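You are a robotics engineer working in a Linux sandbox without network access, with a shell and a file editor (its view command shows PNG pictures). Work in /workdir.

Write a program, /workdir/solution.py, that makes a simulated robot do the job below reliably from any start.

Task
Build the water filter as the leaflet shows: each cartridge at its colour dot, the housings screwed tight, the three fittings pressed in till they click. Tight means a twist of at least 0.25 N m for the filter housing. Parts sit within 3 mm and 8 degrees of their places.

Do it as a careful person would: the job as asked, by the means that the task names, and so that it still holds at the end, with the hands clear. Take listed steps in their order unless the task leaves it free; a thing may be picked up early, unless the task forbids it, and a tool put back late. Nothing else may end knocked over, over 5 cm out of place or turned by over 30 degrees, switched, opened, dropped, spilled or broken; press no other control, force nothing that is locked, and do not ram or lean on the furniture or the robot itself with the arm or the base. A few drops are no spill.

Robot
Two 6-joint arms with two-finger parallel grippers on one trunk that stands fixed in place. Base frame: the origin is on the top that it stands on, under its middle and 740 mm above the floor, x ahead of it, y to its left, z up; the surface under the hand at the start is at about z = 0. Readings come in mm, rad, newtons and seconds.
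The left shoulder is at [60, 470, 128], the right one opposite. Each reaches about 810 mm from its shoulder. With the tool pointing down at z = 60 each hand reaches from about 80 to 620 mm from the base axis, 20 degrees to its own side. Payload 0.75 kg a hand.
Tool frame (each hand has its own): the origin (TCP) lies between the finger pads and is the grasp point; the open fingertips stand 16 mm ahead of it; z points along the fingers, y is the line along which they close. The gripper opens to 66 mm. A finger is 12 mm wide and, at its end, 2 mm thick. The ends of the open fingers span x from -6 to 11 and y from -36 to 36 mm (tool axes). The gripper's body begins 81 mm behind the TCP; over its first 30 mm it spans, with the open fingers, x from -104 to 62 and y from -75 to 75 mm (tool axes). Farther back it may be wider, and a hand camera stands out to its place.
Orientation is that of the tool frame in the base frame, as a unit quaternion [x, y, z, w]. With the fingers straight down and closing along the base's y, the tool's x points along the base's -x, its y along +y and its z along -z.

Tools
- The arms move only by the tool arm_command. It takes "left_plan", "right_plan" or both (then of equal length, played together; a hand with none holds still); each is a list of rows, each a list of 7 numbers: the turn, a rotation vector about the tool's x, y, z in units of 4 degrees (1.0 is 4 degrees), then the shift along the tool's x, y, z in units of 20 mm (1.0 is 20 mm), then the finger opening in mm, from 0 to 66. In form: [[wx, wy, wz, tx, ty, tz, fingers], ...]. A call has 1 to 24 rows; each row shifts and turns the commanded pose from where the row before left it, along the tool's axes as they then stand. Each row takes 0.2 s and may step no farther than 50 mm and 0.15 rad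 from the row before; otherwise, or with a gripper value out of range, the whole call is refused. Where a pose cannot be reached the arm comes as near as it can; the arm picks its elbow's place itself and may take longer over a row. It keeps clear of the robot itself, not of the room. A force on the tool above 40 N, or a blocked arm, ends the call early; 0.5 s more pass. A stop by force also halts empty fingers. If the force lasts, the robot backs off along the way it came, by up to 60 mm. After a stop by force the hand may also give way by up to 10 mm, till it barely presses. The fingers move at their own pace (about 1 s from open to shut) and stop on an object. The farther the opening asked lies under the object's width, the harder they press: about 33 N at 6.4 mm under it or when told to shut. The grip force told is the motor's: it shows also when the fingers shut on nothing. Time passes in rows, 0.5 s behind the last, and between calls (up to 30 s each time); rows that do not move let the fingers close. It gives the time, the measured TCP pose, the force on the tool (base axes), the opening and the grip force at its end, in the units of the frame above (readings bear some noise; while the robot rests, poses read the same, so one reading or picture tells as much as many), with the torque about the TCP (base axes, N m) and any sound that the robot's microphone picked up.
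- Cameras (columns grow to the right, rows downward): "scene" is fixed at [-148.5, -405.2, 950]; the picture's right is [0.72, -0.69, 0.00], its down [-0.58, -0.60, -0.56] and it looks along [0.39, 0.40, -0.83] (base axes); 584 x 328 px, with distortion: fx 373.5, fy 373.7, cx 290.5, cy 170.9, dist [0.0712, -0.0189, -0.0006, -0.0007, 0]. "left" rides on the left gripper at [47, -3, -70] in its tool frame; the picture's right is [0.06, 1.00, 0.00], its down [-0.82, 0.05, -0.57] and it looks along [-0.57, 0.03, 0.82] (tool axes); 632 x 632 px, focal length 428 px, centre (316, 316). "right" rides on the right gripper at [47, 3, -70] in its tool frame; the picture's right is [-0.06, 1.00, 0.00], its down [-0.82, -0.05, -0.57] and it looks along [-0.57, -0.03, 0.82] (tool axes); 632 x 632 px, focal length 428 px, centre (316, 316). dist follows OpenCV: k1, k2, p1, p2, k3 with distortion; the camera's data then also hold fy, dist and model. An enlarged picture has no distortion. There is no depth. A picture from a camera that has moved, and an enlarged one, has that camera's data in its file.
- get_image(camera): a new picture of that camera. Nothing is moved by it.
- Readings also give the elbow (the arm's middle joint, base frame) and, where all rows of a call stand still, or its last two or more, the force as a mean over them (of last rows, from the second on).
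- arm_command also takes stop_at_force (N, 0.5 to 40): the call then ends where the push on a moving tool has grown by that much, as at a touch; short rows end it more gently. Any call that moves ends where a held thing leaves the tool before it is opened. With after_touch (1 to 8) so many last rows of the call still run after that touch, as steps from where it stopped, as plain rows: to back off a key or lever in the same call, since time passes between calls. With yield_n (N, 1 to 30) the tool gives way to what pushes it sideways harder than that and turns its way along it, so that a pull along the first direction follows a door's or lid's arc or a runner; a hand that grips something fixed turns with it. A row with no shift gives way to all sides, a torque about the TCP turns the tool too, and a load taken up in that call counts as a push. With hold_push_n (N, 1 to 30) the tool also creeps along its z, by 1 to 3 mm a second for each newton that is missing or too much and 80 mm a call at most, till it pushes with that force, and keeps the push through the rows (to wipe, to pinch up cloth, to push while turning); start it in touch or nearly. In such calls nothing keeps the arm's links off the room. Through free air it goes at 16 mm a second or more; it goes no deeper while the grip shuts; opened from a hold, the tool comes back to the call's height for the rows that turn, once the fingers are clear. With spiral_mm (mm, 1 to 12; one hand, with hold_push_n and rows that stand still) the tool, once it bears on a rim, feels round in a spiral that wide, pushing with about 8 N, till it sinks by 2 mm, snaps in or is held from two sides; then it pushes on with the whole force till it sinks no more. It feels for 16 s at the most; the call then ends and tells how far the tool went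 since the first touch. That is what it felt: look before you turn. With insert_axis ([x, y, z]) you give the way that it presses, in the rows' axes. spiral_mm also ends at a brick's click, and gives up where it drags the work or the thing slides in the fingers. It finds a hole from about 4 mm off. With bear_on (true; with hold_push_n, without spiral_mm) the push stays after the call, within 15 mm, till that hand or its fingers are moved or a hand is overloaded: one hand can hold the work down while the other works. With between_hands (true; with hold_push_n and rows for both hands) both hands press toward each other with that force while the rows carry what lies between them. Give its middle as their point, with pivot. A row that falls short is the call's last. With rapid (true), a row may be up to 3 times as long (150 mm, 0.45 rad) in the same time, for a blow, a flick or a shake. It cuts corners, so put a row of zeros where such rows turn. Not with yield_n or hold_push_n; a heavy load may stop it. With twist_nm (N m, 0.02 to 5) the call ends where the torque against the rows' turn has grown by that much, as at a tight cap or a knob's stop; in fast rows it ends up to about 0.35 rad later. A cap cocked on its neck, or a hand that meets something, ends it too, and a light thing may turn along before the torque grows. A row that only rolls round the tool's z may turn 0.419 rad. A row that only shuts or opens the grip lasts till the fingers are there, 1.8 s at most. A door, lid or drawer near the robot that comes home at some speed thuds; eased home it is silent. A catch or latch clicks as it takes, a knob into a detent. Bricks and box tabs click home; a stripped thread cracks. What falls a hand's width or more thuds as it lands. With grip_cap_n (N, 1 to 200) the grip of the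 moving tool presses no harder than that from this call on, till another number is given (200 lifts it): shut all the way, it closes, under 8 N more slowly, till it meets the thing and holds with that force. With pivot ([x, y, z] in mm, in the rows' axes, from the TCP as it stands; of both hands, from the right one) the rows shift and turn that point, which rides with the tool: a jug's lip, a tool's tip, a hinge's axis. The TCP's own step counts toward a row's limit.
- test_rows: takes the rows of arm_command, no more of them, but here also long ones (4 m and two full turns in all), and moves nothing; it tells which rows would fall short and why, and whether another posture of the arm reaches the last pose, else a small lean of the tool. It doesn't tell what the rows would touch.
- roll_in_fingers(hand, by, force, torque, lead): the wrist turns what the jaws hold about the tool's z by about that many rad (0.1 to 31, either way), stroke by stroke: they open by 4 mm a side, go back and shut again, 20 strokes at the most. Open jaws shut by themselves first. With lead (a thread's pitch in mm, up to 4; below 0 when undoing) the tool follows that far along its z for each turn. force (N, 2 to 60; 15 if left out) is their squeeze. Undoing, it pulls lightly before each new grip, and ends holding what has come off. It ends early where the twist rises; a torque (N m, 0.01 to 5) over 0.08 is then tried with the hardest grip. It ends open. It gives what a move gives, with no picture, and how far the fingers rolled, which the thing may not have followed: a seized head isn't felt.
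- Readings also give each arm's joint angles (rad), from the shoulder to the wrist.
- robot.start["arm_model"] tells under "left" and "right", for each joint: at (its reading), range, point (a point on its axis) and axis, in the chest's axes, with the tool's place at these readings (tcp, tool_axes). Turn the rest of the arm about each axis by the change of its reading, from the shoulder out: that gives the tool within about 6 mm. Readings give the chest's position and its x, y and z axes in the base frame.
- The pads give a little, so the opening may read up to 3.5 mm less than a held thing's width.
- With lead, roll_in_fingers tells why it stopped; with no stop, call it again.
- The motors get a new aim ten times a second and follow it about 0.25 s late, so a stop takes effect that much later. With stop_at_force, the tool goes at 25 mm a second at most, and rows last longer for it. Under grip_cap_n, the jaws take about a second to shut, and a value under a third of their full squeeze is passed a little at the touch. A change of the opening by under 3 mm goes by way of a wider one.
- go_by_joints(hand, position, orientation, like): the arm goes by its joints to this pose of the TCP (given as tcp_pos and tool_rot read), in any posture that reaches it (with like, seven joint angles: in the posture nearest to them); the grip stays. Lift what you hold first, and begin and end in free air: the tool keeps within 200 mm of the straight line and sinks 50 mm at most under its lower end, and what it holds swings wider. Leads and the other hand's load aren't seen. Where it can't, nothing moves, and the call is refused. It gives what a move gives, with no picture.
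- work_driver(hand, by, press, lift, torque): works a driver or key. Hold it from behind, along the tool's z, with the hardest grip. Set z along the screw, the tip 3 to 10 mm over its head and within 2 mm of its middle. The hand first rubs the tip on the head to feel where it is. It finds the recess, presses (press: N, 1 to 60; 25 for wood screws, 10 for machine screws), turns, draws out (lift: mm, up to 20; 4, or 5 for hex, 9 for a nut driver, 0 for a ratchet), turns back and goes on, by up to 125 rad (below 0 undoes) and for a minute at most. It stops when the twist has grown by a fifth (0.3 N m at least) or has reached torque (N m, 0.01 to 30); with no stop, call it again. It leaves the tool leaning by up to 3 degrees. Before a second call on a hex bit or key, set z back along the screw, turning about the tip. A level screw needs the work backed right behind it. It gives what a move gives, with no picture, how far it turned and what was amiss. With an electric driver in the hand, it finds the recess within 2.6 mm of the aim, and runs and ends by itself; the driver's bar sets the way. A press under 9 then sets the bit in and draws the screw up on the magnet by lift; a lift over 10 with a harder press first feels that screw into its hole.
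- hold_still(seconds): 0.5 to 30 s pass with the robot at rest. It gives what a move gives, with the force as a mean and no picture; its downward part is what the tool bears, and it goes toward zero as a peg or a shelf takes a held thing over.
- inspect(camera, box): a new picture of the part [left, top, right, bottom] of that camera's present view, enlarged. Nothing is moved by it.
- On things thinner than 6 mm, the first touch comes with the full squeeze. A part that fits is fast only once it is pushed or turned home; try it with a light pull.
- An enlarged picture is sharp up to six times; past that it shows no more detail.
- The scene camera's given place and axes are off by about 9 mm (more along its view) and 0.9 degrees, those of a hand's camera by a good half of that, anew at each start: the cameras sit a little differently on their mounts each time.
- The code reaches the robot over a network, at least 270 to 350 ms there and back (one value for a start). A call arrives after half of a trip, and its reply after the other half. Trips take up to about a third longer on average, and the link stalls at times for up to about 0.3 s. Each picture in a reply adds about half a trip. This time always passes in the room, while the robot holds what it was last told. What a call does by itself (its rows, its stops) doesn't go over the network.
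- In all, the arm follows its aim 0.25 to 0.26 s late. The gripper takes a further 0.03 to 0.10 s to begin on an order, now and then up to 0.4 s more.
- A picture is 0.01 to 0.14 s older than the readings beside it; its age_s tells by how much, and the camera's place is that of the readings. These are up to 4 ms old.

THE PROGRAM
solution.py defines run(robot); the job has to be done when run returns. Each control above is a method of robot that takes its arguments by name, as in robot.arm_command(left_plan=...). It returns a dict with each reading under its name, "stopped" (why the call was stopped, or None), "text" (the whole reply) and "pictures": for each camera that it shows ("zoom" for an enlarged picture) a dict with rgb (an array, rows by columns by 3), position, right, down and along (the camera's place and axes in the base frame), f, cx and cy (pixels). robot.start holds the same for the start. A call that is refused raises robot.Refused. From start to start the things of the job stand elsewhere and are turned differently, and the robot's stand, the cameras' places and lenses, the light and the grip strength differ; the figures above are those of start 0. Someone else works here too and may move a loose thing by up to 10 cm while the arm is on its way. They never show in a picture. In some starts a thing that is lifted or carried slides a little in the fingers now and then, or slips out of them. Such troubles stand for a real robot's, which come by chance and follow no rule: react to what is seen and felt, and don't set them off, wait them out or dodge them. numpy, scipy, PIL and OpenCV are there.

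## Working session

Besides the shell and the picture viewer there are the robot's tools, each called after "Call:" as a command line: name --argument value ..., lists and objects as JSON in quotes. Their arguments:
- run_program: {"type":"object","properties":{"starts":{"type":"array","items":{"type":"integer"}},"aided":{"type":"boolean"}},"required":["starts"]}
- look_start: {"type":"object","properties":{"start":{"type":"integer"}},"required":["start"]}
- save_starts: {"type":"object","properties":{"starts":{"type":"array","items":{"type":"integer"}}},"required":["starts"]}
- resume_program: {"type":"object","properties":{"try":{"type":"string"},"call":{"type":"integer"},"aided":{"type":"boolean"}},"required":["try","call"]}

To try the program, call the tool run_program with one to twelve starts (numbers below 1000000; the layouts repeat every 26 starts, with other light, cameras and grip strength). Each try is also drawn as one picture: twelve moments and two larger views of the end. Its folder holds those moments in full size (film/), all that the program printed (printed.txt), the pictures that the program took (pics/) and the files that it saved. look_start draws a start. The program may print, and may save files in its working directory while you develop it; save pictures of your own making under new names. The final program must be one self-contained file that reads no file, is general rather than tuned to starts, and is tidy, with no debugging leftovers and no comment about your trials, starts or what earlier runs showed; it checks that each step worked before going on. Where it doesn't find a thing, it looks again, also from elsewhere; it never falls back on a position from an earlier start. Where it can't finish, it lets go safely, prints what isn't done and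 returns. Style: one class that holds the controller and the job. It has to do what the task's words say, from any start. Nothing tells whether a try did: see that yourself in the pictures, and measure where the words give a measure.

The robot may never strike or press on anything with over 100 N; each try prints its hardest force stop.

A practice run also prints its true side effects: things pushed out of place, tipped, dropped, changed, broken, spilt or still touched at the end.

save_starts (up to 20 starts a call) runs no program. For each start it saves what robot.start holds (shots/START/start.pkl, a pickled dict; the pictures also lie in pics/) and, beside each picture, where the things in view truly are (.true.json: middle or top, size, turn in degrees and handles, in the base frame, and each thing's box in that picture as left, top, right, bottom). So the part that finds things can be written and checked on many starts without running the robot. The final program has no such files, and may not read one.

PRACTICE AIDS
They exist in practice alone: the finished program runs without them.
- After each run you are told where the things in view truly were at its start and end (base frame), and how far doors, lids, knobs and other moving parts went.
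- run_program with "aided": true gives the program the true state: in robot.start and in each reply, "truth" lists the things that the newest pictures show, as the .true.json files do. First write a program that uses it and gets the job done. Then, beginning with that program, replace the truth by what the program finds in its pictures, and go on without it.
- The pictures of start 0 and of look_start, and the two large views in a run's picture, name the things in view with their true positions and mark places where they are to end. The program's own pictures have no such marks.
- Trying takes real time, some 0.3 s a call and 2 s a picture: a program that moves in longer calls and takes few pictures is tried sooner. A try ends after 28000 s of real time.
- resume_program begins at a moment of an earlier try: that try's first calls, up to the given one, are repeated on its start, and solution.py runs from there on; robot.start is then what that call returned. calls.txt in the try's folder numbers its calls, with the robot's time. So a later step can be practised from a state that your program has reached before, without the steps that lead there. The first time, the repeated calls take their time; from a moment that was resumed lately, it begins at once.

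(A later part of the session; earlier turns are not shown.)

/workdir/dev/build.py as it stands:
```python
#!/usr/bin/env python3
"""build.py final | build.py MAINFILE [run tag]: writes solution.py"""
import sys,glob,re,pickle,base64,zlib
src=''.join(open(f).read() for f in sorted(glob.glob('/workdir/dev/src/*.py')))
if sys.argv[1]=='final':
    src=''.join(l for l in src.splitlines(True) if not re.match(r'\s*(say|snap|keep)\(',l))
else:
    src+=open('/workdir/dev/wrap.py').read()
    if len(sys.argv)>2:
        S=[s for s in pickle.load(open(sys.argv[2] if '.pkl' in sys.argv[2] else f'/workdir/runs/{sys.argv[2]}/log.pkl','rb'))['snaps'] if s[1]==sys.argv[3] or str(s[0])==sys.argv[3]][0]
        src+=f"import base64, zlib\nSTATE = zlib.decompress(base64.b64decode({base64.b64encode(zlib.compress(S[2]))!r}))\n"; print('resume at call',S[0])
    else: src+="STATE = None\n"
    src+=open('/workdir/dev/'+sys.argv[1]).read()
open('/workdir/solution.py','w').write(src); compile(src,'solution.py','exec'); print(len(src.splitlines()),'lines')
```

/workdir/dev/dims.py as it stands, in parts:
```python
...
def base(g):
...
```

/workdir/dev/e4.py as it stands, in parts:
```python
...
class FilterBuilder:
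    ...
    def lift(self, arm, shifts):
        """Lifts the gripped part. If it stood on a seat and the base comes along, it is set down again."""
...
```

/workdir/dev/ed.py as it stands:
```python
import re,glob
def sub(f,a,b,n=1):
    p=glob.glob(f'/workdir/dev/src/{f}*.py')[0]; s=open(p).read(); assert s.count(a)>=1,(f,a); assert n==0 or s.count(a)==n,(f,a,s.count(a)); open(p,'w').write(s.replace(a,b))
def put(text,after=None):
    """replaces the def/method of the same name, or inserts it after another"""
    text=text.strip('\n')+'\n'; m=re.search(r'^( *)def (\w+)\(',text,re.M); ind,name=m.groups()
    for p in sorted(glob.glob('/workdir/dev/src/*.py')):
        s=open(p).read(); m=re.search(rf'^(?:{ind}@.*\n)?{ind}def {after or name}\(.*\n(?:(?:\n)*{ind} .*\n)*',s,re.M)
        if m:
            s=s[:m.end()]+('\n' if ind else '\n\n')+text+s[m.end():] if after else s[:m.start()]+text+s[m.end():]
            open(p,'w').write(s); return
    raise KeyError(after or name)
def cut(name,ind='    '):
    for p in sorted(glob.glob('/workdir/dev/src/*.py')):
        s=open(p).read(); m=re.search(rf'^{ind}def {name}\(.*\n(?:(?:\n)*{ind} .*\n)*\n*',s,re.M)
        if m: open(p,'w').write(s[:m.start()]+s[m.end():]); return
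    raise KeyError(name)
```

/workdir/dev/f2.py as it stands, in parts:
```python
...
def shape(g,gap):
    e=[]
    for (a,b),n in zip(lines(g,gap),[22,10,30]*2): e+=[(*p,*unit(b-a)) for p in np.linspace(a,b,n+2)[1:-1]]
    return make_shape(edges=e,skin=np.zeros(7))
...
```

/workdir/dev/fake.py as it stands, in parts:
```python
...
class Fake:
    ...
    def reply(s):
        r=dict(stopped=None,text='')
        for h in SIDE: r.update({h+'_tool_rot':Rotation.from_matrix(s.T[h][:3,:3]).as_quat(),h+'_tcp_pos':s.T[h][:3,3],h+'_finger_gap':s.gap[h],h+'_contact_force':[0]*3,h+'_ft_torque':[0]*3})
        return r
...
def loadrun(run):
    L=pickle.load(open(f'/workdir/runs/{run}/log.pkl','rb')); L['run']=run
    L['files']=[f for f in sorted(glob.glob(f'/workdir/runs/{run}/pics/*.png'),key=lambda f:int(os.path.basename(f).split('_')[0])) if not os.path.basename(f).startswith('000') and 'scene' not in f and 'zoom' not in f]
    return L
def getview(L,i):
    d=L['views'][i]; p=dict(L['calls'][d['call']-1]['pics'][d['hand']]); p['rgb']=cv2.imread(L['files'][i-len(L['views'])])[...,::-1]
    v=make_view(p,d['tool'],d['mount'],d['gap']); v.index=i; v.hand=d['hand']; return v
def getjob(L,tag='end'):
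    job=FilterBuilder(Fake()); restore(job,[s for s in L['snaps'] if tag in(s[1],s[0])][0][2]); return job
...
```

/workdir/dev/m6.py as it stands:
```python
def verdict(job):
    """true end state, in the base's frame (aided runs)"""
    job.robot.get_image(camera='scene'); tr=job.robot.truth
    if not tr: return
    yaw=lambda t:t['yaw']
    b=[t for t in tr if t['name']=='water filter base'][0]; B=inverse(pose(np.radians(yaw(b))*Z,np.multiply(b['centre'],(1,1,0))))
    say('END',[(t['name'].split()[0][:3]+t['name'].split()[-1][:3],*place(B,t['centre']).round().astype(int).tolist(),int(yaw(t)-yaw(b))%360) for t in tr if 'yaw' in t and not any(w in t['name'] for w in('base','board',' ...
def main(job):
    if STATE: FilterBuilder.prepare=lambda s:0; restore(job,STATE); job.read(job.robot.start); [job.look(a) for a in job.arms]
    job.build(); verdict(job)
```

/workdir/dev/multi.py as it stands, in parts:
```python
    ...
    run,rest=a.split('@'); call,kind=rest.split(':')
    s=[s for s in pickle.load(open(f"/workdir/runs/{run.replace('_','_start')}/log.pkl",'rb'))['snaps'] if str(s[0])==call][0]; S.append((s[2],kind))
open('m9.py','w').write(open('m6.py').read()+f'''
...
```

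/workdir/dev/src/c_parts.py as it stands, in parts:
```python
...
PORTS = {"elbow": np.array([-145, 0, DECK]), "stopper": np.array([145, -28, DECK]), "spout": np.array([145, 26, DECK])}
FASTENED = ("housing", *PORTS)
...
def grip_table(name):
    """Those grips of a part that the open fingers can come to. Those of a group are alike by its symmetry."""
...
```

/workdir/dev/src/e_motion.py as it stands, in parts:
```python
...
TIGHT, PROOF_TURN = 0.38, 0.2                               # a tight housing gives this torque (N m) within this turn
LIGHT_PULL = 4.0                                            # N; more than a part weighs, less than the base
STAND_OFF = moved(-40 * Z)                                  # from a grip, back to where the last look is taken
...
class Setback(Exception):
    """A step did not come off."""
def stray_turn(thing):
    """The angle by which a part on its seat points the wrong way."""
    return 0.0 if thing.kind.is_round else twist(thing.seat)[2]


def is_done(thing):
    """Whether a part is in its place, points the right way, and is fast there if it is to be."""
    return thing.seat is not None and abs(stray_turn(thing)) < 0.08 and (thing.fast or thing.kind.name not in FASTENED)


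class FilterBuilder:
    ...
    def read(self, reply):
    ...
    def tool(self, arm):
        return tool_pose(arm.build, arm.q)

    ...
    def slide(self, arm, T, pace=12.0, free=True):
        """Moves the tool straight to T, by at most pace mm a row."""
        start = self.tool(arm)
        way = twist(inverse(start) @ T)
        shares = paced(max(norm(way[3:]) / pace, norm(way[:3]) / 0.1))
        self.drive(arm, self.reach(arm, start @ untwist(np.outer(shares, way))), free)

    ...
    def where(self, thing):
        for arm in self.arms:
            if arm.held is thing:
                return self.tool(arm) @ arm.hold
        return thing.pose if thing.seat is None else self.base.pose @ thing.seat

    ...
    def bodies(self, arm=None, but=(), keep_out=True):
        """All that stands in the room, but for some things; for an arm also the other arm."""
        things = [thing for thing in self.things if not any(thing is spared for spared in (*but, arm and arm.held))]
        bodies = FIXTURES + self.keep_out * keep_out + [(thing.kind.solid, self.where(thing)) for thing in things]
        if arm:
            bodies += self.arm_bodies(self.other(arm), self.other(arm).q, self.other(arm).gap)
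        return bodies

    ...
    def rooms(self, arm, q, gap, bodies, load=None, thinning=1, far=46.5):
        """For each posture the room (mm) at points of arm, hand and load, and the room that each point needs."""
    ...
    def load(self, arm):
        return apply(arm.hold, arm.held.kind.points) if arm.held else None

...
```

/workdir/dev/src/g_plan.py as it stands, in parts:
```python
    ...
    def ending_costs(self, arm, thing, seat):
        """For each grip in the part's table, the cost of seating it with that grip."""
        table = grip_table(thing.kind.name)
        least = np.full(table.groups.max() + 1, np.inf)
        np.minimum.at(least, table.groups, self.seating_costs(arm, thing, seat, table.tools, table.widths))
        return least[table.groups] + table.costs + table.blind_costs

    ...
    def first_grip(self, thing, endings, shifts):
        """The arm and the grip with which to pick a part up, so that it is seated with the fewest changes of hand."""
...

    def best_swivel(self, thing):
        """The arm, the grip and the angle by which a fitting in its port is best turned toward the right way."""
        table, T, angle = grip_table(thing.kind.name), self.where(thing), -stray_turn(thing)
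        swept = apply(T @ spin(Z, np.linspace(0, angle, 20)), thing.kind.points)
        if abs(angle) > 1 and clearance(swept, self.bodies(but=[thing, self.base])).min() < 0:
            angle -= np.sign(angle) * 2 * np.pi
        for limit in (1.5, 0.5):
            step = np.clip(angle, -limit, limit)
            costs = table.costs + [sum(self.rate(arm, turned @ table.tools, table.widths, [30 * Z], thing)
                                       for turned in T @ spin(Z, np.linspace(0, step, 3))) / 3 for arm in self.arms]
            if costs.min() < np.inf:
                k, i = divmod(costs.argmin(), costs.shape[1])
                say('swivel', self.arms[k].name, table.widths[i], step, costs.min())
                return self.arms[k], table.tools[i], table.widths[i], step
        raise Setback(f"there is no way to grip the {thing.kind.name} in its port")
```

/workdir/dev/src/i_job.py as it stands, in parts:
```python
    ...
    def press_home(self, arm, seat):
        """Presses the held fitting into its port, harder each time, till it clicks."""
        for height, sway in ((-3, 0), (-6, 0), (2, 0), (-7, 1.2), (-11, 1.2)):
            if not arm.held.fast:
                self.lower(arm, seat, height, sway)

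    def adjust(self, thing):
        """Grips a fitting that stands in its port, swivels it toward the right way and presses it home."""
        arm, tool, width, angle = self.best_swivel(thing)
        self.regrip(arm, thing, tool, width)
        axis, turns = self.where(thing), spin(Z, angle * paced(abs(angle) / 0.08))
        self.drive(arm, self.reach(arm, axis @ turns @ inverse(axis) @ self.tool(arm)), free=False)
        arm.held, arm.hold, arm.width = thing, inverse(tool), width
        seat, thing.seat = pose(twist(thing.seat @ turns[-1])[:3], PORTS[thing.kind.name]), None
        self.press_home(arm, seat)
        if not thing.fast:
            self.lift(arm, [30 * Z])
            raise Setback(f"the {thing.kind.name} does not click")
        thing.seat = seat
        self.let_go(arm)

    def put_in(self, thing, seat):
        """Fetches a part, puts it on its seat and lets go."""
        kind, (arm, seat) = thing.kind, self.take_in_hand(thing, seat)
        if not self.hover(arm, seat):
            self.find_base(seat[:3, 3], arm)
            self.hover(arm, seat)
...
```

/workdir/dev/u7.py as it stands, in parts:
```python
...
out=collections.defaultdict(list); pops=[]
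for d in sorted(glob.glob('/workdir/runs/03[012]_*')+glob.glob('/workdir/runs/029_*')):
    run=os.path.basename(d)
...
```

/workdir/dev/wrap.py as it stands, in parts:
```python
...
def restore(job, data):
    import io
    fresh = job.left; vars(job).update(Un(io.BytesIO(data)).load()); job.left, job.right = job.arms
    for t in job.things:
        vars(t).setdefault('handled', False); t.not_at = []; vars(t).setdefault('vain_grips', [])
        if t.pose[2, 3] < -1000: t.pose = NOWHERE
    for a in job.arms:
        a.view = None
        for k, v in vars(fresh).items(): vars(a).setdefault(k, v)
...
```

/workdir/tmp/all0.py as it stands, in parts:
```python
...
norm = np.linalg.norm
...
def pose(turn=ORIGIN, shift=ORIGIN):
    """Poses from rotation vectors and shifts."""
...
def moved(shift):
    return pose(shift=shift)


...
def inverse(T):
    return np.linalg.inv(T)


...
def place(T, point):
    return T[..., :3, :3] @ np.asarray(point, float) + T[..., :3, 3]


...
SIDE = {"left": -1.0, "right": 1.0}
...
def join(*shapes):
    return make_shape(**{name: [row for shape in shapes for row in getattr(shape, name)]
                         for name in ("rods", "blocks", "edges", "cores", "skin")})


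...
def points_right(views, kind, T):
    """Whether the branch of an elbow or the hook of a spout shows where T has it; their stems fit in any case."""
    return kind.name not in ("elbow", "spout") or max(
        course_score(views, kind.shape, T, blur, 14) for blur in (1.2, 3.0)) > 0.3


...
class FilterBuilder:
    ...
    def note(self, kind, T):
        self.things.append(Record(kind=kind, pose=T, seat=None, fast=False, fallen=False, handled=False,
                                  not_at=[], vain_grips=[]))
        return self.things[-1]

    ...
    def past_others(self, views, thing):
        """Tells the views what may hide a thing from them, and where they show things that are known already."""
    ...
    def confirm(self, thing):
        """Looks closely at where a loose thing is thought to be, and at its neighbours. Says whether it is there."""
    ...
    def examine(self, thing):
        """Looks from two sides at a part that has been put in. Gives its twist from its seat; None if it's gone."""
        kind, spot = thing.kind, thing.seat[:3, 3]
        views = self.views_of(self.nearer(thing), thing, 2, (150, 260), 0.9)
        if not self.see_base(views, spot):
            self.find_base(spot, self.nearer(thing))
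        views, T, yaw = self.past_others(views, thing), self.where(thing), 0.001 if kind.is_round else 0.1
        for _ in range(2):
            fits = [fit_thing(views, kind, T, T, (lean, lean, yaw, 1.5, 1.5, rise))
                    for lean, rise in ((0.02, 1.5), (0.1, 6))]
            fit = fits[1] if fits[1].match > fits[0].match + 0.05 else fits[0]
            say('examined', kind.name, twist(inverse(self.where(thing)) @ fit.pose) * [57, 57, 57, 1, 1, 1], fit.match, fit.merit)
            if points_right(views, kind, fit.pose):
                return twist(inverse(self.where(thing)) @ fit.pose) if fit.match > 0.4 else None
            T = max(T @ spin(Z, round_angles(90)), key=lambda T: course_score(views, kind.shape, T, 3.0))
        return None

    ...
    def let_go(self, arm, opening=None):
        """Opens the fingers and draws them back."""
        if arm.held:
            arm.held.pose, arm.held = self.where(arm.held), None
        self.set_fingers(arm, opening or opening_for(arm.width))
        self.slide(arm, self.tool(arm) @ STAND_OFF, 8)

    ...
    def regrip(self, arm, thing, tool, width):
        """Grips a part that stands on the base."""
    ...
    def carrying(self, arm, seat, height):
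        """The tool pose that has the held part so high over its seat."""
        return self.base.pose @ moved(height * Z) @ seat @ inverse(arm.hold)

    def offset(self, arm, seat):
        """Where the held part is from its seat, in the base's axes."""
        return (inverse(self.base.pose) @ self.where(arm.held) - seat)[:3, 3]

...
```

Call:
resume_program --try "032_start60" --call 941 --aided true

```text
start 60: the program ran to its end; ended at 3074 s after 219 calls; force stops 0; side effects: none; picture: runs/034_start60/film.png
truly, at the start (base frame, mm): water filter base middle [270.0, 27.0, 26.0], turned -166.0 degrees; housing seal middle [283.0, 277.0, 31.0], turned -90.0 degrees; orange filter cartridge middle [383.0, 510.0, 50.0], turned -77.0 degrees; housing seal middle [368.0, 277.0, 31.0], turned -90.0 degrees; black filter cartridge middle [553.0, 421.0, 50.0], turned 97.0 degrees; housing seal middle [453.0, 277.0, 31.0], turned -90.0 degrees; green filter cartridge middle [189.0, 367.0, 50.0], turned -113.0 degrees; filter housing middle [283.0, -250.0, 80.0], turned -90.0 degrees; filter housing middle [393.0, -246.0, 80.0], turned -96.0 degrees; filter housing middle [468.0, -294.0, 80.0], turned -104.0 degrees; inlet elbow middle [106.0, -222.0, 8.0], turned 54.0 degrees; filter spout middle [489.0, -46.0, 13.0], turned -170.0 degrees; drain stopper middle [513.0, -49.0, 9.0], turned 101.0 degrees; cartridge board middle [368.0, 330.0, 14.0], turned -90.0 degrees; housing board middle [368.0, -310.0, 10.0], turned -90.0 degrees; water filter leaflet middle [623.0, 26.0, 133.0], turned -88.0 degrees
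truly, at the end (base frame, mm): water filter base middle [270.0, 30.0, 26.0], turned -167.0 degrees; black filter cartridge middle [270.0, 30.0, 78.0], turned 169.0 degrees; housing seal middle [188.0, 12.0, 31.0], turned -75.0 degrees; green filter cartridge middle [187.0, 12.0, 78.0], turned -159.0 degrees; filter housing middle [353.0, 49.0, 93.0], turned -128.0 degrees; filter housing middle [270.0, 30.0, 93.0], turned -61.0 degrees; filter housing middle [187.0, 12.0, 93.0], turned -84.0 degrees; filter spout middle [121.0, -2.0, 112.0], turned -151.0 degrees; drain stopper middle [123.0, 26.0, 44.0], turned 55.0 degrees; housing board middle [368.0, -310.0, 10.0], turned -90.0 degrees; cartridge board middle [368.0, 330.0, 14.0], turned -90.0 degrees; water filter leaflet middle [623.0, 26.0, 133.0], turned -88.0 degrees
<run_path>.Setback: the spout could not be put in
calls 219 pics 64 real 593 cpu 72
```

Call:
resume_program --try "028_start38" --call 685 --aided true

```text
start 38: the program ran to its end; ended at 1903 s after 37 calls; force stops 0; side effects: none; picture: runs/035_start38/film.png
truly, at the start (base frame, mm): water filter base middle [177.0, 61.0, 26.0], turned 73.0 degrees; housing seal middle [233.0, 327.0, 31.0], turned -90.0 degrees; orange filter cartridge middle [181.0, 564.0, 50.0], turned -16.0 degrees; housing seal middle [318.0, 327.0, 31.0], turned -90.0 degrees; black filter cartridge middle [403.0, 440.0, 55.0], turned -90.0 degrees; housing seal middle [403.0, 327.0, 31.0], turned -90.0 degrees; green filter cartridge middle [141.0, 295.0, 50.0], turned 115.0 degrees; filter housing middle [209.0, -172.0, 80.0], turned 15.0 degrees; filter housing middle [325.0, -199.0, 80.0], turned -74.0 degrees; filter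 housing middle [400.0, -212.0, 80.0], turned -180.0 degrees; inlet elbow middle [432.0, -389.0, 8.0], turned -78.0 degrees; filter spout middle [593.0, -159.0, 11.0], turned 58.0 degrees; housing board middle [315.0, -256.0, 10.0], turned -91.0 degrees; cartridge board middle [318.0, 380.0, 14.0], turned -90.0 degrees; water filter leaflet middle [566.0, 81.0, 133.0], turned -90.0 degrees
truly, at the end (base frame, mm): water filter base middle [182.0, 62.0, 26.0], turned 72.0 degrees; housing seal middle [156.0, -19.0, 31.0], turned 95.0 degrees; orange filter cartridge middle [156.0, -19.0, 78.0], turned -3.0 degrees; housing seal middle [182.0, 61.0, 31.0], turned 87.0 degrees; black filter cartridge middle [182.0, 62.0, 78.0], turned -17.0 degrees; housing seal middle [208.0, 143.0, 31.0], turned 87.0 degrees; green filter cartridge middle [207.0, 143.0, 78.0], turned 170.0 degrees; filter housing middle [156.0, -19.0, 93.0], turned -132.0 degrees; filter housing middle [182.0, 62.0, 93.0], turned 7.0 degrees; filter housing middle [207.0, 143.0, 93.0], turned -8.0 degrees; inlet elbow middle [146.0, -78.0, 49.0], turned 74.0 degrees; filter spout middle [593.0, -159.0, 11.0], turned 58.0 degrees; drain stopper middle [252.0, 192.0, 44.0], turned 101.0 degrees; cartridge board middle [318.0, 380.0, 14.0], turned -90.0 degrees; housing board middle [315.0, -256.0, 10.0], turned -91.0 degrees
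Setback: the stopper holds on to the base
The filter is built.
calls 37 pics 12 real 207 cpu 8
```

Call:
resume_program --try "032_start68" --call 781 --aided true

```text
start 68: the program ran to its end; ended at 2115 s after 28 calls; force stops 0; side effects: none; picture: runs/036_start68/film.png
truly, at the start (base frame, mm): water filter base middle [339.0, 40.0, 26.0], turned 38.0 degrees; housing seal middle [283.0, 277.0, 31.0], turned -90.0 degrees; orange filter cartridge middle [368.0, 390.0, 55.0], turned -90.0 degrees; housing seal middle [368.0, 277.0, 31.0], turned -90.0 degrees; black filter cartridge middle [409.0, 526.0, 50.0], turned -98.0 degrees; housing seal middle [453.0, 277.0, 31.0], turned -90.0 degrees; green filter cartridge middle [61.0, 255.0, 50.0], turned 26.0 degrees; filter housing middle [283.0, -250.0, 80.0], turned -90.0 degrees; filter housing middle [365.0, -290.0, 80.0], turned 135.0 degrees; filter housing middle [453.0, -275.0, 80.0], turned -21.0 degrees; inlet elbow middle [562.0, -266.0, 8.0], turned -2.0 degrees; filter spout middle [393.0, -485.0, 10.0], turned -176.0 degrees; drain stopper middle [156.0, -143.0, 16.0], turned 16.0 degrees; housing board middle [368.0, -310.0, 10.0], turned -90.0 degrees; cartridge board middle [368.0, 330.0, 14.0], turned -90.0 degrees; water filter leaflet middle [625.0, -5.0, 133.0], turned -91.0 degrees
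truly, at the end (base frame, mm): water filter base middle [341.0, 35.0, 26.0], turned 35.0 degrees; orange filter cartridge middle [271.0, -15.0, 78.0], turned -40.0 degrees; housing seal middle [271.0, -15.0, 31.0], turned 171.0 degrees; black filter cartridge middle [340.0, 35.0, 78.0], turned 55.0 degrees; green filter cartridge middle [410.0, 84.0, 78.0], turned 35.0 degrees; filter housing middle [271.0, -14.0, 93.0], turned -151.0 degrees; filter housing middle [341.0, 35.0, 93.0], turned 179.0 degrees; filter housing middle [410.0, 83.0, 93.0], turned -22.0 degrees; inlet elbow middle [227.0, -56.0, 49.0], turned 38.0 degrees; filter spout middle [393.0, -485.0, 10.0], turned -176.0 degrees; cartridge board middle [368.0, 330.0, 14.0], turned -90.0 degrees; housing board middle [368.0, -310.0, 10.0], turned -90.0 degrees
The filter is built.
calls 28 pics 9 real 62 cpu 12
```

```bash
cd /workdir/dev; cat > u13.py <<'E'
from fake import *
for run,name in zip(sys.argv[1::2],sys.argv[2::2]):
    L=pickle.load(open(f"/workdir/runs/{run.replace('_','_start')}/log.pkl",'rb')); last=None; print(run)
    ev=[e for e in L['events'] if any(w in e for w in('swivel','examined','SETBACK'))]
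    for i,c in enumerate(L['calls'],1):
        tr={t['name'].split()[-1]:t for t in c['r'].get('truth') or []}
        if name in tr and 'base' in tr:
            e,bb=tr[name],tr['base']; s=(e['centre'][2],e.get('yaw'),bb['centre'],bb.get('yaw'))
            if s!=last or c['r'].get('heard'): print('  ',i,c['r'].get('heard') or '',s,[(c['r'].get(h+'_contact_force'),c['r'].get(h+'_ft_torque')) for h in SIDE if c['r'].get(h+'_finger_force',0)>5])
            last=s
        for e in ev:
            if e.startswith(f'[{i}]'): print(' '.join(e.split()))
E
python u13.py 036_68 elbow 034_60 spout | sed 's/\.0\b//g' | head -64
```

```text
036_68
   1  (49, 45, [338, 41, 26], 38) []
[8] examined elbow [ 0.67 0.1 6.73 0.13 0.52 -0.31] 0.75 0.50
[12] examined elbow [ 0.29 -0.05 6.61 0.21 0.1 -0.18] 0.75 0.55
[12] swivel right 18 -0.12 1.66
   18  (49, 42, [338, 41, 26], 38) [([-1.9, 1.3, -0.2], [-0.07, -0.35, 0.05])]
   19  (49, 38, [341, 35, 26], 35) [([2.9, 2.4, 0.3], [-0.22, -0.23, 0.88])]
[25] examined elbow [ 0.16 -0.07 3.03 0.06 0.01 -0.04] 0.80 0.77
034_60
   1  (112, -6, [270, 30, 26], -167) []
[8] examined spout [-0.34 0.12 -1.65 -0.09 -0.34 -0.05] 0.42 0.33
[8] examined spout [ 0.05 0.48 160.08 -0.04 -0.38 -0.38] 0.66 0.60
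[12] examined spout [ 0.3 0.09 0.31 0.2 -0.01 -0.99] 0.45 0.39
[12] examined spout [ 0. 0.44 160.27 0.29 -0.47 -1.26] 0.73 0.71
[12] swivel right 10 -1.50 2.37
   21  (112, -20, [270, 30, 26], -167) [([2.3, 4.3, 0.3], [0.05, 0.34, 0.2])]
   22  (112, -48, [270, 30, 26], -167) [([0.6, 1.7, 0.2], [0.18, 0.21, 0.05])]
[28] examined spout [ 0.15 0.25 2.35 -0.21 -0.25 -0.26] 0.44 0.41
[28] examined spout [ 0.13 0.27 43.77 -0.28 -0.4 -0.5 ] 0.65 0.63
[32] examined spout [-0.26 0.4 -5.68 -0.07 0.57 0.12] 0.42 0.37
[32] examined spout [ 0.02 0.44 44.39 -0.05 0.69 0.56] 0.65 0.64
[37] examined spout [ 0.37 0.33 -0.54 -1.71 1.92 -0.07] 0.66 0.57
[37] swivel right 10 -1.50 2.59
   46 pop (113, -69, [270, 30, 26], -167) [([1.7, 4.1, 1.4], [-0.01, 0.05, 0.01])]
   47  (113, -105, [270, 30, 26], -167) [([0.5, 1.5, 2.1], [0.08, -0.02, -0.01])]
   48 snap (112, -106, [270, 30, 26], -167) [([0.3, -1.3, 2], [0.22, 0.08, 0])]
[55] examined spout [-0.09 0.71 8.82 -0.7 -0.03 -0.41] 0.47 0.36
[55] examined spout [-0.18 0.07 28.83 -0.25 -0.05 -0.32] 0.62 0.51
[59] examined spout [-0.07 0.44 14.32 -1.15 -0.29 -0.51] 0.53 0.46
[59] examined spout [-0.13 0.36 28.35 -1.02 -0.36 -0.42] 0.72 0.65
[64] examined spout [-0.31 0.54 0.05 -0.51 0.02 0.16] 0.66 0.60
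[64] swivel right 10 -1.08 2.78
   74 pop (113, -107, [270, 30, 26], -167) [([0, 0.2, -0.6], [-0.07, -0.05, -0.01])]
   75 snap (112, -107, [270, 30, 26], -167) [([0.3, -1, 0.8], [0.13, -0.04, 0.03])]
[84] examined spout [-0.11 0.07 -0.42 -0.5 -0.44 -0.77] 0.50 0.31
[84] examined spout [-0.32 0.22 60.5 -0.51 -0.73 -1.38] 0.72 0.54
[88] examined spout [-0.19 0.1 -0.79 -0.49 -0.71 -0.8 ] 0.45 0.31
[88] examined spout [-0.17 0.28 60.2 -0.55 -0.81 -1.19] 0.68 0.53
[93] examined spout [ 0.08 0.3 0.7 -0.76 0.41 -0.57] 0.69 0.63
[93] swivel right 10 -1.07 3.35
   102 pop (112, -107, [270, 30, 26], -167) [([0.5, 0.8, 3.2], [-0.09, 0.07, 0.04])]
   103 snap (112, -107, [270, 30, 26], -167) [([-1.5, -2.1, 4], [0.08, -0.02, 0.09])]
[110] examined spout [-0.15 0.12 1.69 -0.12 -0.3 -0.76] 0.53 0.40
[110] examined spout [-0.46 0.32 59.73 -0.06 -0.66 -0.85] 0.67 0.61
[114] examined spout [-0.35 0.1 1.52 -0.02 -0.42 -0.3 ] 0.47 0.40
[114] examined spout [-0.18 0.25 59.8 -0.02 -0.37 -0.47] 0.68 0.64
[119] examined spout [-0.49 0.35 0. -0.04 -0.65 -0.08] 0.68 0.59
[119] swivel right 10 -1.05 3.36
[133] examined spout [-0.36 -0.01 0.72 -0.74 -0.67 0.54] 0.50 0.37
[133] examined spout [-0.41 0.3 59.87 -0.79 -0.82 -0.29] 0.74 0.68
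[137] examined spout [-0.32 0.01 -7.27 0.31 -0.17 -0.03] 0.47 0.41
[137] examined spout [-0.25 0.1 59.83 0.45 -0.12 -0.3 ] 0.69 0.63
[143] examined spout [-0.02 0.42 -0.02 -0.58 -0.21 -0.56] 0.62 0.57
[143] swivel right 10 -1.05 3.34
   151  (112, -114, [270, 30, 26], -167) [([0, 0.3, 0.6], [0.32, -0.01, 0.09])]
[157] examined spout [-0.26 0.03 -0.12 -0.16 -0.26 -0.4 ] 0.47 0.31
[157] examined spout [-0.25 0.21 52.57 -0.21 -0.32 -0.52] 0.69 0.62
[161] examined spout [-0.35 0.19 -8.01 -0.44 -1.07 -1.74] 0.52 0.35
[161] examined spout [-0.05 0.24 52.73 -0.41 -0.89 -1.5 ] 0.77 0.64
[166] examined spout [-0.05 0.3 -0.11 -0.14 -0.02 -0.11] 0.69 0.65
[166] swivel left 10 -0.92 3.56
   180 pop (114, -151, [270, 30, 26], -167) [([0.3, 0.5, -1.6], [-0.01, -0.1, 0])]
   181 snap (112, -151, [270, 30, 26], -167) [([1.3, -3.8, 5.7], [0.52, -0.21, 0.15])]
[191] examined spout [-0.57 0.07 15.98 -0.03 -0.26 -0.15] 0.60 0.60
```

```bash
cd /workdir/dev; cat > u14.py <<'E'
from fake import *
for run,name,calls in(('036_start68','elbow',(17,18,19,20)),('034_start60','spout',(20,21,22,45,46,47,72,73,74,75,101,102,150,151,152))):
    L=loadrun(run); print([(i,v['call']) for i,v in enumerate(L['views']) if 'regrip' in v['by']])
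    for n in calls:
        job=getjob(L,[s for s in L['snaps'] if s[0]<n][-1][0]); r=dict(L['calls'][n-1]['r'])
        if 'right_tcp_pos' not in r: continue
        job.read(r); arm=job.right; t=[t for t in job.things if t.kind.name==name][0]
        room,need=job.rooms(arm,arm.q,arm.gap,job.bodies(but=[t]))
        rel=inverse(job.base.pose@moved(PORTS[name]))@job.tool(arm)
        print(n,'room',room.min().round(1),'tip',place(rel,[2.8,0,10]).round(1),'z',rel[:3,2].round(2),'y',np.degrees(np.arctan2(rel[1,1],rel[0,1])).round(1),arm.gap,r['right_finger_force'],r['right_contact_force'],r['right_ft_torque'])
E
python u14.py
```

```text
[(6, 15)]
17 room 9.0 tip [ 0.1 -0.6 33.2] z [ 0.12  0.86 -0.5 ] y 171.5 28.8 0.0 [-0.5, 0.8, 0.2] [-0.04, 0.01, -0.1]
18 room 11.6 tip [ 0.  -0.6 33.4] z [ 0.12  0.86 -0.5 ] y 171.6 16.8 33.0 [-1.9, 1.3, -0.2] [-0.07, -0.35, 0.05]
19 room 11.7 tip [-1.5  1.8 33.4] z [ 0.21  0.84 -0.5 ] y 166.2 17.1 33.3 [2.9, 2.4, 0.3] [-0.22, -0.23, 0.88]
20 room 12.0 tip [-1.8  1.7 33.3] z [ 0.21  0.84 -0.5 ] y 165.9 29.0 0.0 [-0.4, -1.0, -0.4] [0.0, -0.03, -0.07]
[(6, 15), (13, 40), (21, 68), (29, 96), (37, 122), (44, 146), (51, 172), (59, 203)]
20 room 19.3 tip [ -1.3  -1.2 106.6] z [ 0.19  0.17 -0.97] y -49.0 8.6 29.2 [-1.2, -3.2, 0.6] [0.14, 0.02, -0.02]
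21 room 13.5 tip [ -3.1   0.  106.7] z [ 0.25 -0.03 -0.97] y -98.3 8.6 28.7 [2.3, 4.3, 0.3] [0.05, 0.34, 0.2]
22 room 19.2 tip [ -2.2   0.8 107. ] z [ 0.18 -0.18 -0.97] y -134.8 8.6 28.6 [0.6, 1.7, 0.2] [0.18, 0.21, 0.05]
45 room 16.7 tip [ -2.   -1.7 107.1] z [ 0.26 -0.   -0.97] y -90.7 8.8 28.6 [1.4, 1.2, 1.3] [0.0, 0.08, -0.01]
46 room 19.3 tip [ -2.6  -1.8 108.1] z [ 0.17 -0.2  -0.97] y -140.3 8.9 28.6 [1.7, 4.1, 1.4] [-0.01, 0.05, 0.01]
47 room 24.4 tip [ -1.3  -0.8 108. ] z [ 0.01 -0.26 -0.96] y -176.7 8.8 28.7 [0.5, 1.5, 2.1] [0.08, -0.02, -0.01]
72 room 11.6 tip [ -2.4  -0.1 106.9] z [ 0.36 -0.35 -0.86] y 46.7 20.8 0.0 [0.6, 0.4, 0.1] [0.0, -0.01, 0.0]
73 room 17.0 tip [ -1.9   0.6 106.9] z [ 0.36 -0.34 -0.87] y 46.8 9.0 29.3 [-0.3, -1.2, 0.8] [0.03, 0.09, 0.03]
74 room 27.4 tip [ -0.3   0.2 108.4] z [-0.13 -0.48 -0.87] y -14.7 9.0 28.5 [0.0, 0.2, -0.6] [-0.07, -0.05, -0.01]
75 room 27.2 tip [ -0.4   0.3 107.3] z [-0.14 -0.49 -0.86] y -14.9 9.0 29.4 [0.3, -1.0, 0.8] [0.13, -0.04, 0.03]
101 room 15.2 tip [ -1.5   0.4 108.9] z [ 0.25 -0.06 -0.97] y -103.2 8.7 28.8 [-1.8, -0.6, -0.7] [0.09, 0.09, -0.04]
102 room 25.7 tip [ -1.8   0.4 109.8] z [ 0.07 -0.25 -0.97] y -164.2 8.7 29.1 [0.5, 0.8, 3.2] [-0.09, 0.07, 0.04]
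150 room 16.2 tip [ -1.2   1.6 106.7] z [ 0.22 -0.13 -0.97] y -119.7 8.9 29.0 [0.9, 6.7, 1.6] [-0.06, -0.08, -0.03]
151 room 26.8 tip [  0.2   2.9 107.4] z [-0.   -0.26 -0.97] y -179.5 8.9 29.2 [0.0, 0.3, 0.6] [0.32, -0.01, 0.09]
152 room 21.2 tip [ -0.4   2.9 107.3] z [-0.01 -0.26 -0.97] y -179.4 20.8 0.1 [1.6, 1.8, 0.2] [-0.04, 0.05, 0.03]
```

```bash
cd /workdir/dev; cat > e5.py <<'E'
from ed import *
cut('best_swivel')
put('''
    def adjust(self, thing):
        """Grips a fitting that stands in its port, swivels it the right way and presses it home.

        Where that is not enough, or has not been before, it is pulled out to be put in anew.
        """
        table, seat, stray = grip_table(thing.kind.name), moved(PORTS[thing.kind.name]), abs(stray_turn(thing))
        thing.pose = self.where(thing)
        arm, i = self.first_grip(thing, {arm.name: self.ending_costs(arm, thing, seat) for arm in self.arms}, [45 * Z])
        self.regrip(arm, thing, table.tools[i], table.widths[i])
        arm.held, arm.hold, arm.width, thing.seat = thing, inverse(table.tools[i]), table.widths[i], None
        if stray < MOST_SWIVEL:
            self.slide(arm, self.carrying(arm, seat, self.offset(arm, seat)[2]), free=False)
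            self.press_home(arm, seat)
        if not thing.fast or stray > (MOST_STRAY if thing.adjusted else MOST_SWIVEL):
            self.lift(arm, [45 * Z])
            raise Setback(f"the {thing.kind.name} has to be put in anew")
        thing.seat, thing.adjusted = seat, True
        self.let_go(arm)
''')
sub('e_','LIGHT_PULL = ','''MOST_STRAY, MOST_SWIVEL = 0.09, 0.25                        # rad by which a fitting may point aside, or be turned back
LIGHT_PULL = ''')
sub('e_','''    return thing.seat is not None and abs(stray_turn(thing)) < 0.08 and (thing.fast or thing.kind.name not in FASTENED)
''','''    return (thing.seat is not None and abs(stray_turn(thing)) <= MOST_STRAY
            and (thing.fast or thing.kind.name not in FASTENED))
''')
sub('f_','''handled=False,
                                  not_at''','''handled=False,
                                  adjusted=False, not_at''')
E
python e5.py; sed -i "s/vars(t).setdefault('handled', False);/vars(t).setdefault('handled', False); vars(t).setdefault('adjusted', False);/" wrap.py
cat > u15.py <<'E'
# confirm on logged views: does it turn the mirrored spout round, and keep right ones?
from fake import *
import multiprocessing as mp
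def one(d):
    run=os.path.basename(d); L=loadrun(run); out=[]; seen=set()
    for k,f in enumerate(L['fits']):
        if f['kind'] in('elbow','spout') and 'confirm' in f['by'] and (f['call'],f['kind']) not in seen:
            seen.add((f['call'],f['kind']))
            idx=[i for i,v in enumerate(L['views']) if v['call']<=f['call']][-2:]; views=[getview(L,i) for i in idx]
            job=getjob(L,[s for s in L['snaps'] if s[0]<=f['call']][-1][0]); thing=[t for t in job.things if t.kind.name==f['kind']][0]
            for a in job.arms: a.held=None
            thing.pose=f['guess']; thing.seat=None; job.views_of=lambda *a:views; job.nearer=lambda t:None
            ok=job.confirm(thing); tr=[t for t in L['calls'][f['call']-1]['r']['truth'] if f['kind'] in t['name']]
            out.append((run[2:].replace('_start','_'),k,f['kind'],bool(ok),bool(points_right(job.past_others(views,thing),thing.kind,thing.pose)),round(norm(place(thing.pose,thing.kind.shape.middle)-tr[0]['centre'])) if tr else -1))
    return out
R=sum(mp.Pool(2).map(one,sorted(glob.glob('/workdir/runs/03[012]_*'))),[])
print(len(R),[r for r in R if not(r[3] and r[4] and r[5]<14) or '60' in r[0]])
E
time python u15.py
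```

```text
93 [('0_47', 313, 'spout', False, False, 59), ('1_67', 261, 'elbow', False, True, 5), ('2_57', 281, 'elbow', False, False, 145), ('2_60', 284, 'elbow', True, True, 5), ('2_60', 315, 'spout', True, True, 6), ('2_60', 324, 'spout', True, True, 11), ('2_60', 333, 'spout', True, True, 8), ('2_60', 379, 'spout', True, True, 5), ('2_65', 307, 'elbow', False, True, 2)]
real	1m12.813s
user	2m12.475s
sys	0m1.174s
```

```bash
cd /workdir/dev; python build.py final; python lint.py 1 | tail -3; python build.py m6.py
```

```text
2027 lines
unused ['cartridge_shape', 'run']
unused methods {'__init__', 'build'}
long lines 0
2124 lines
```

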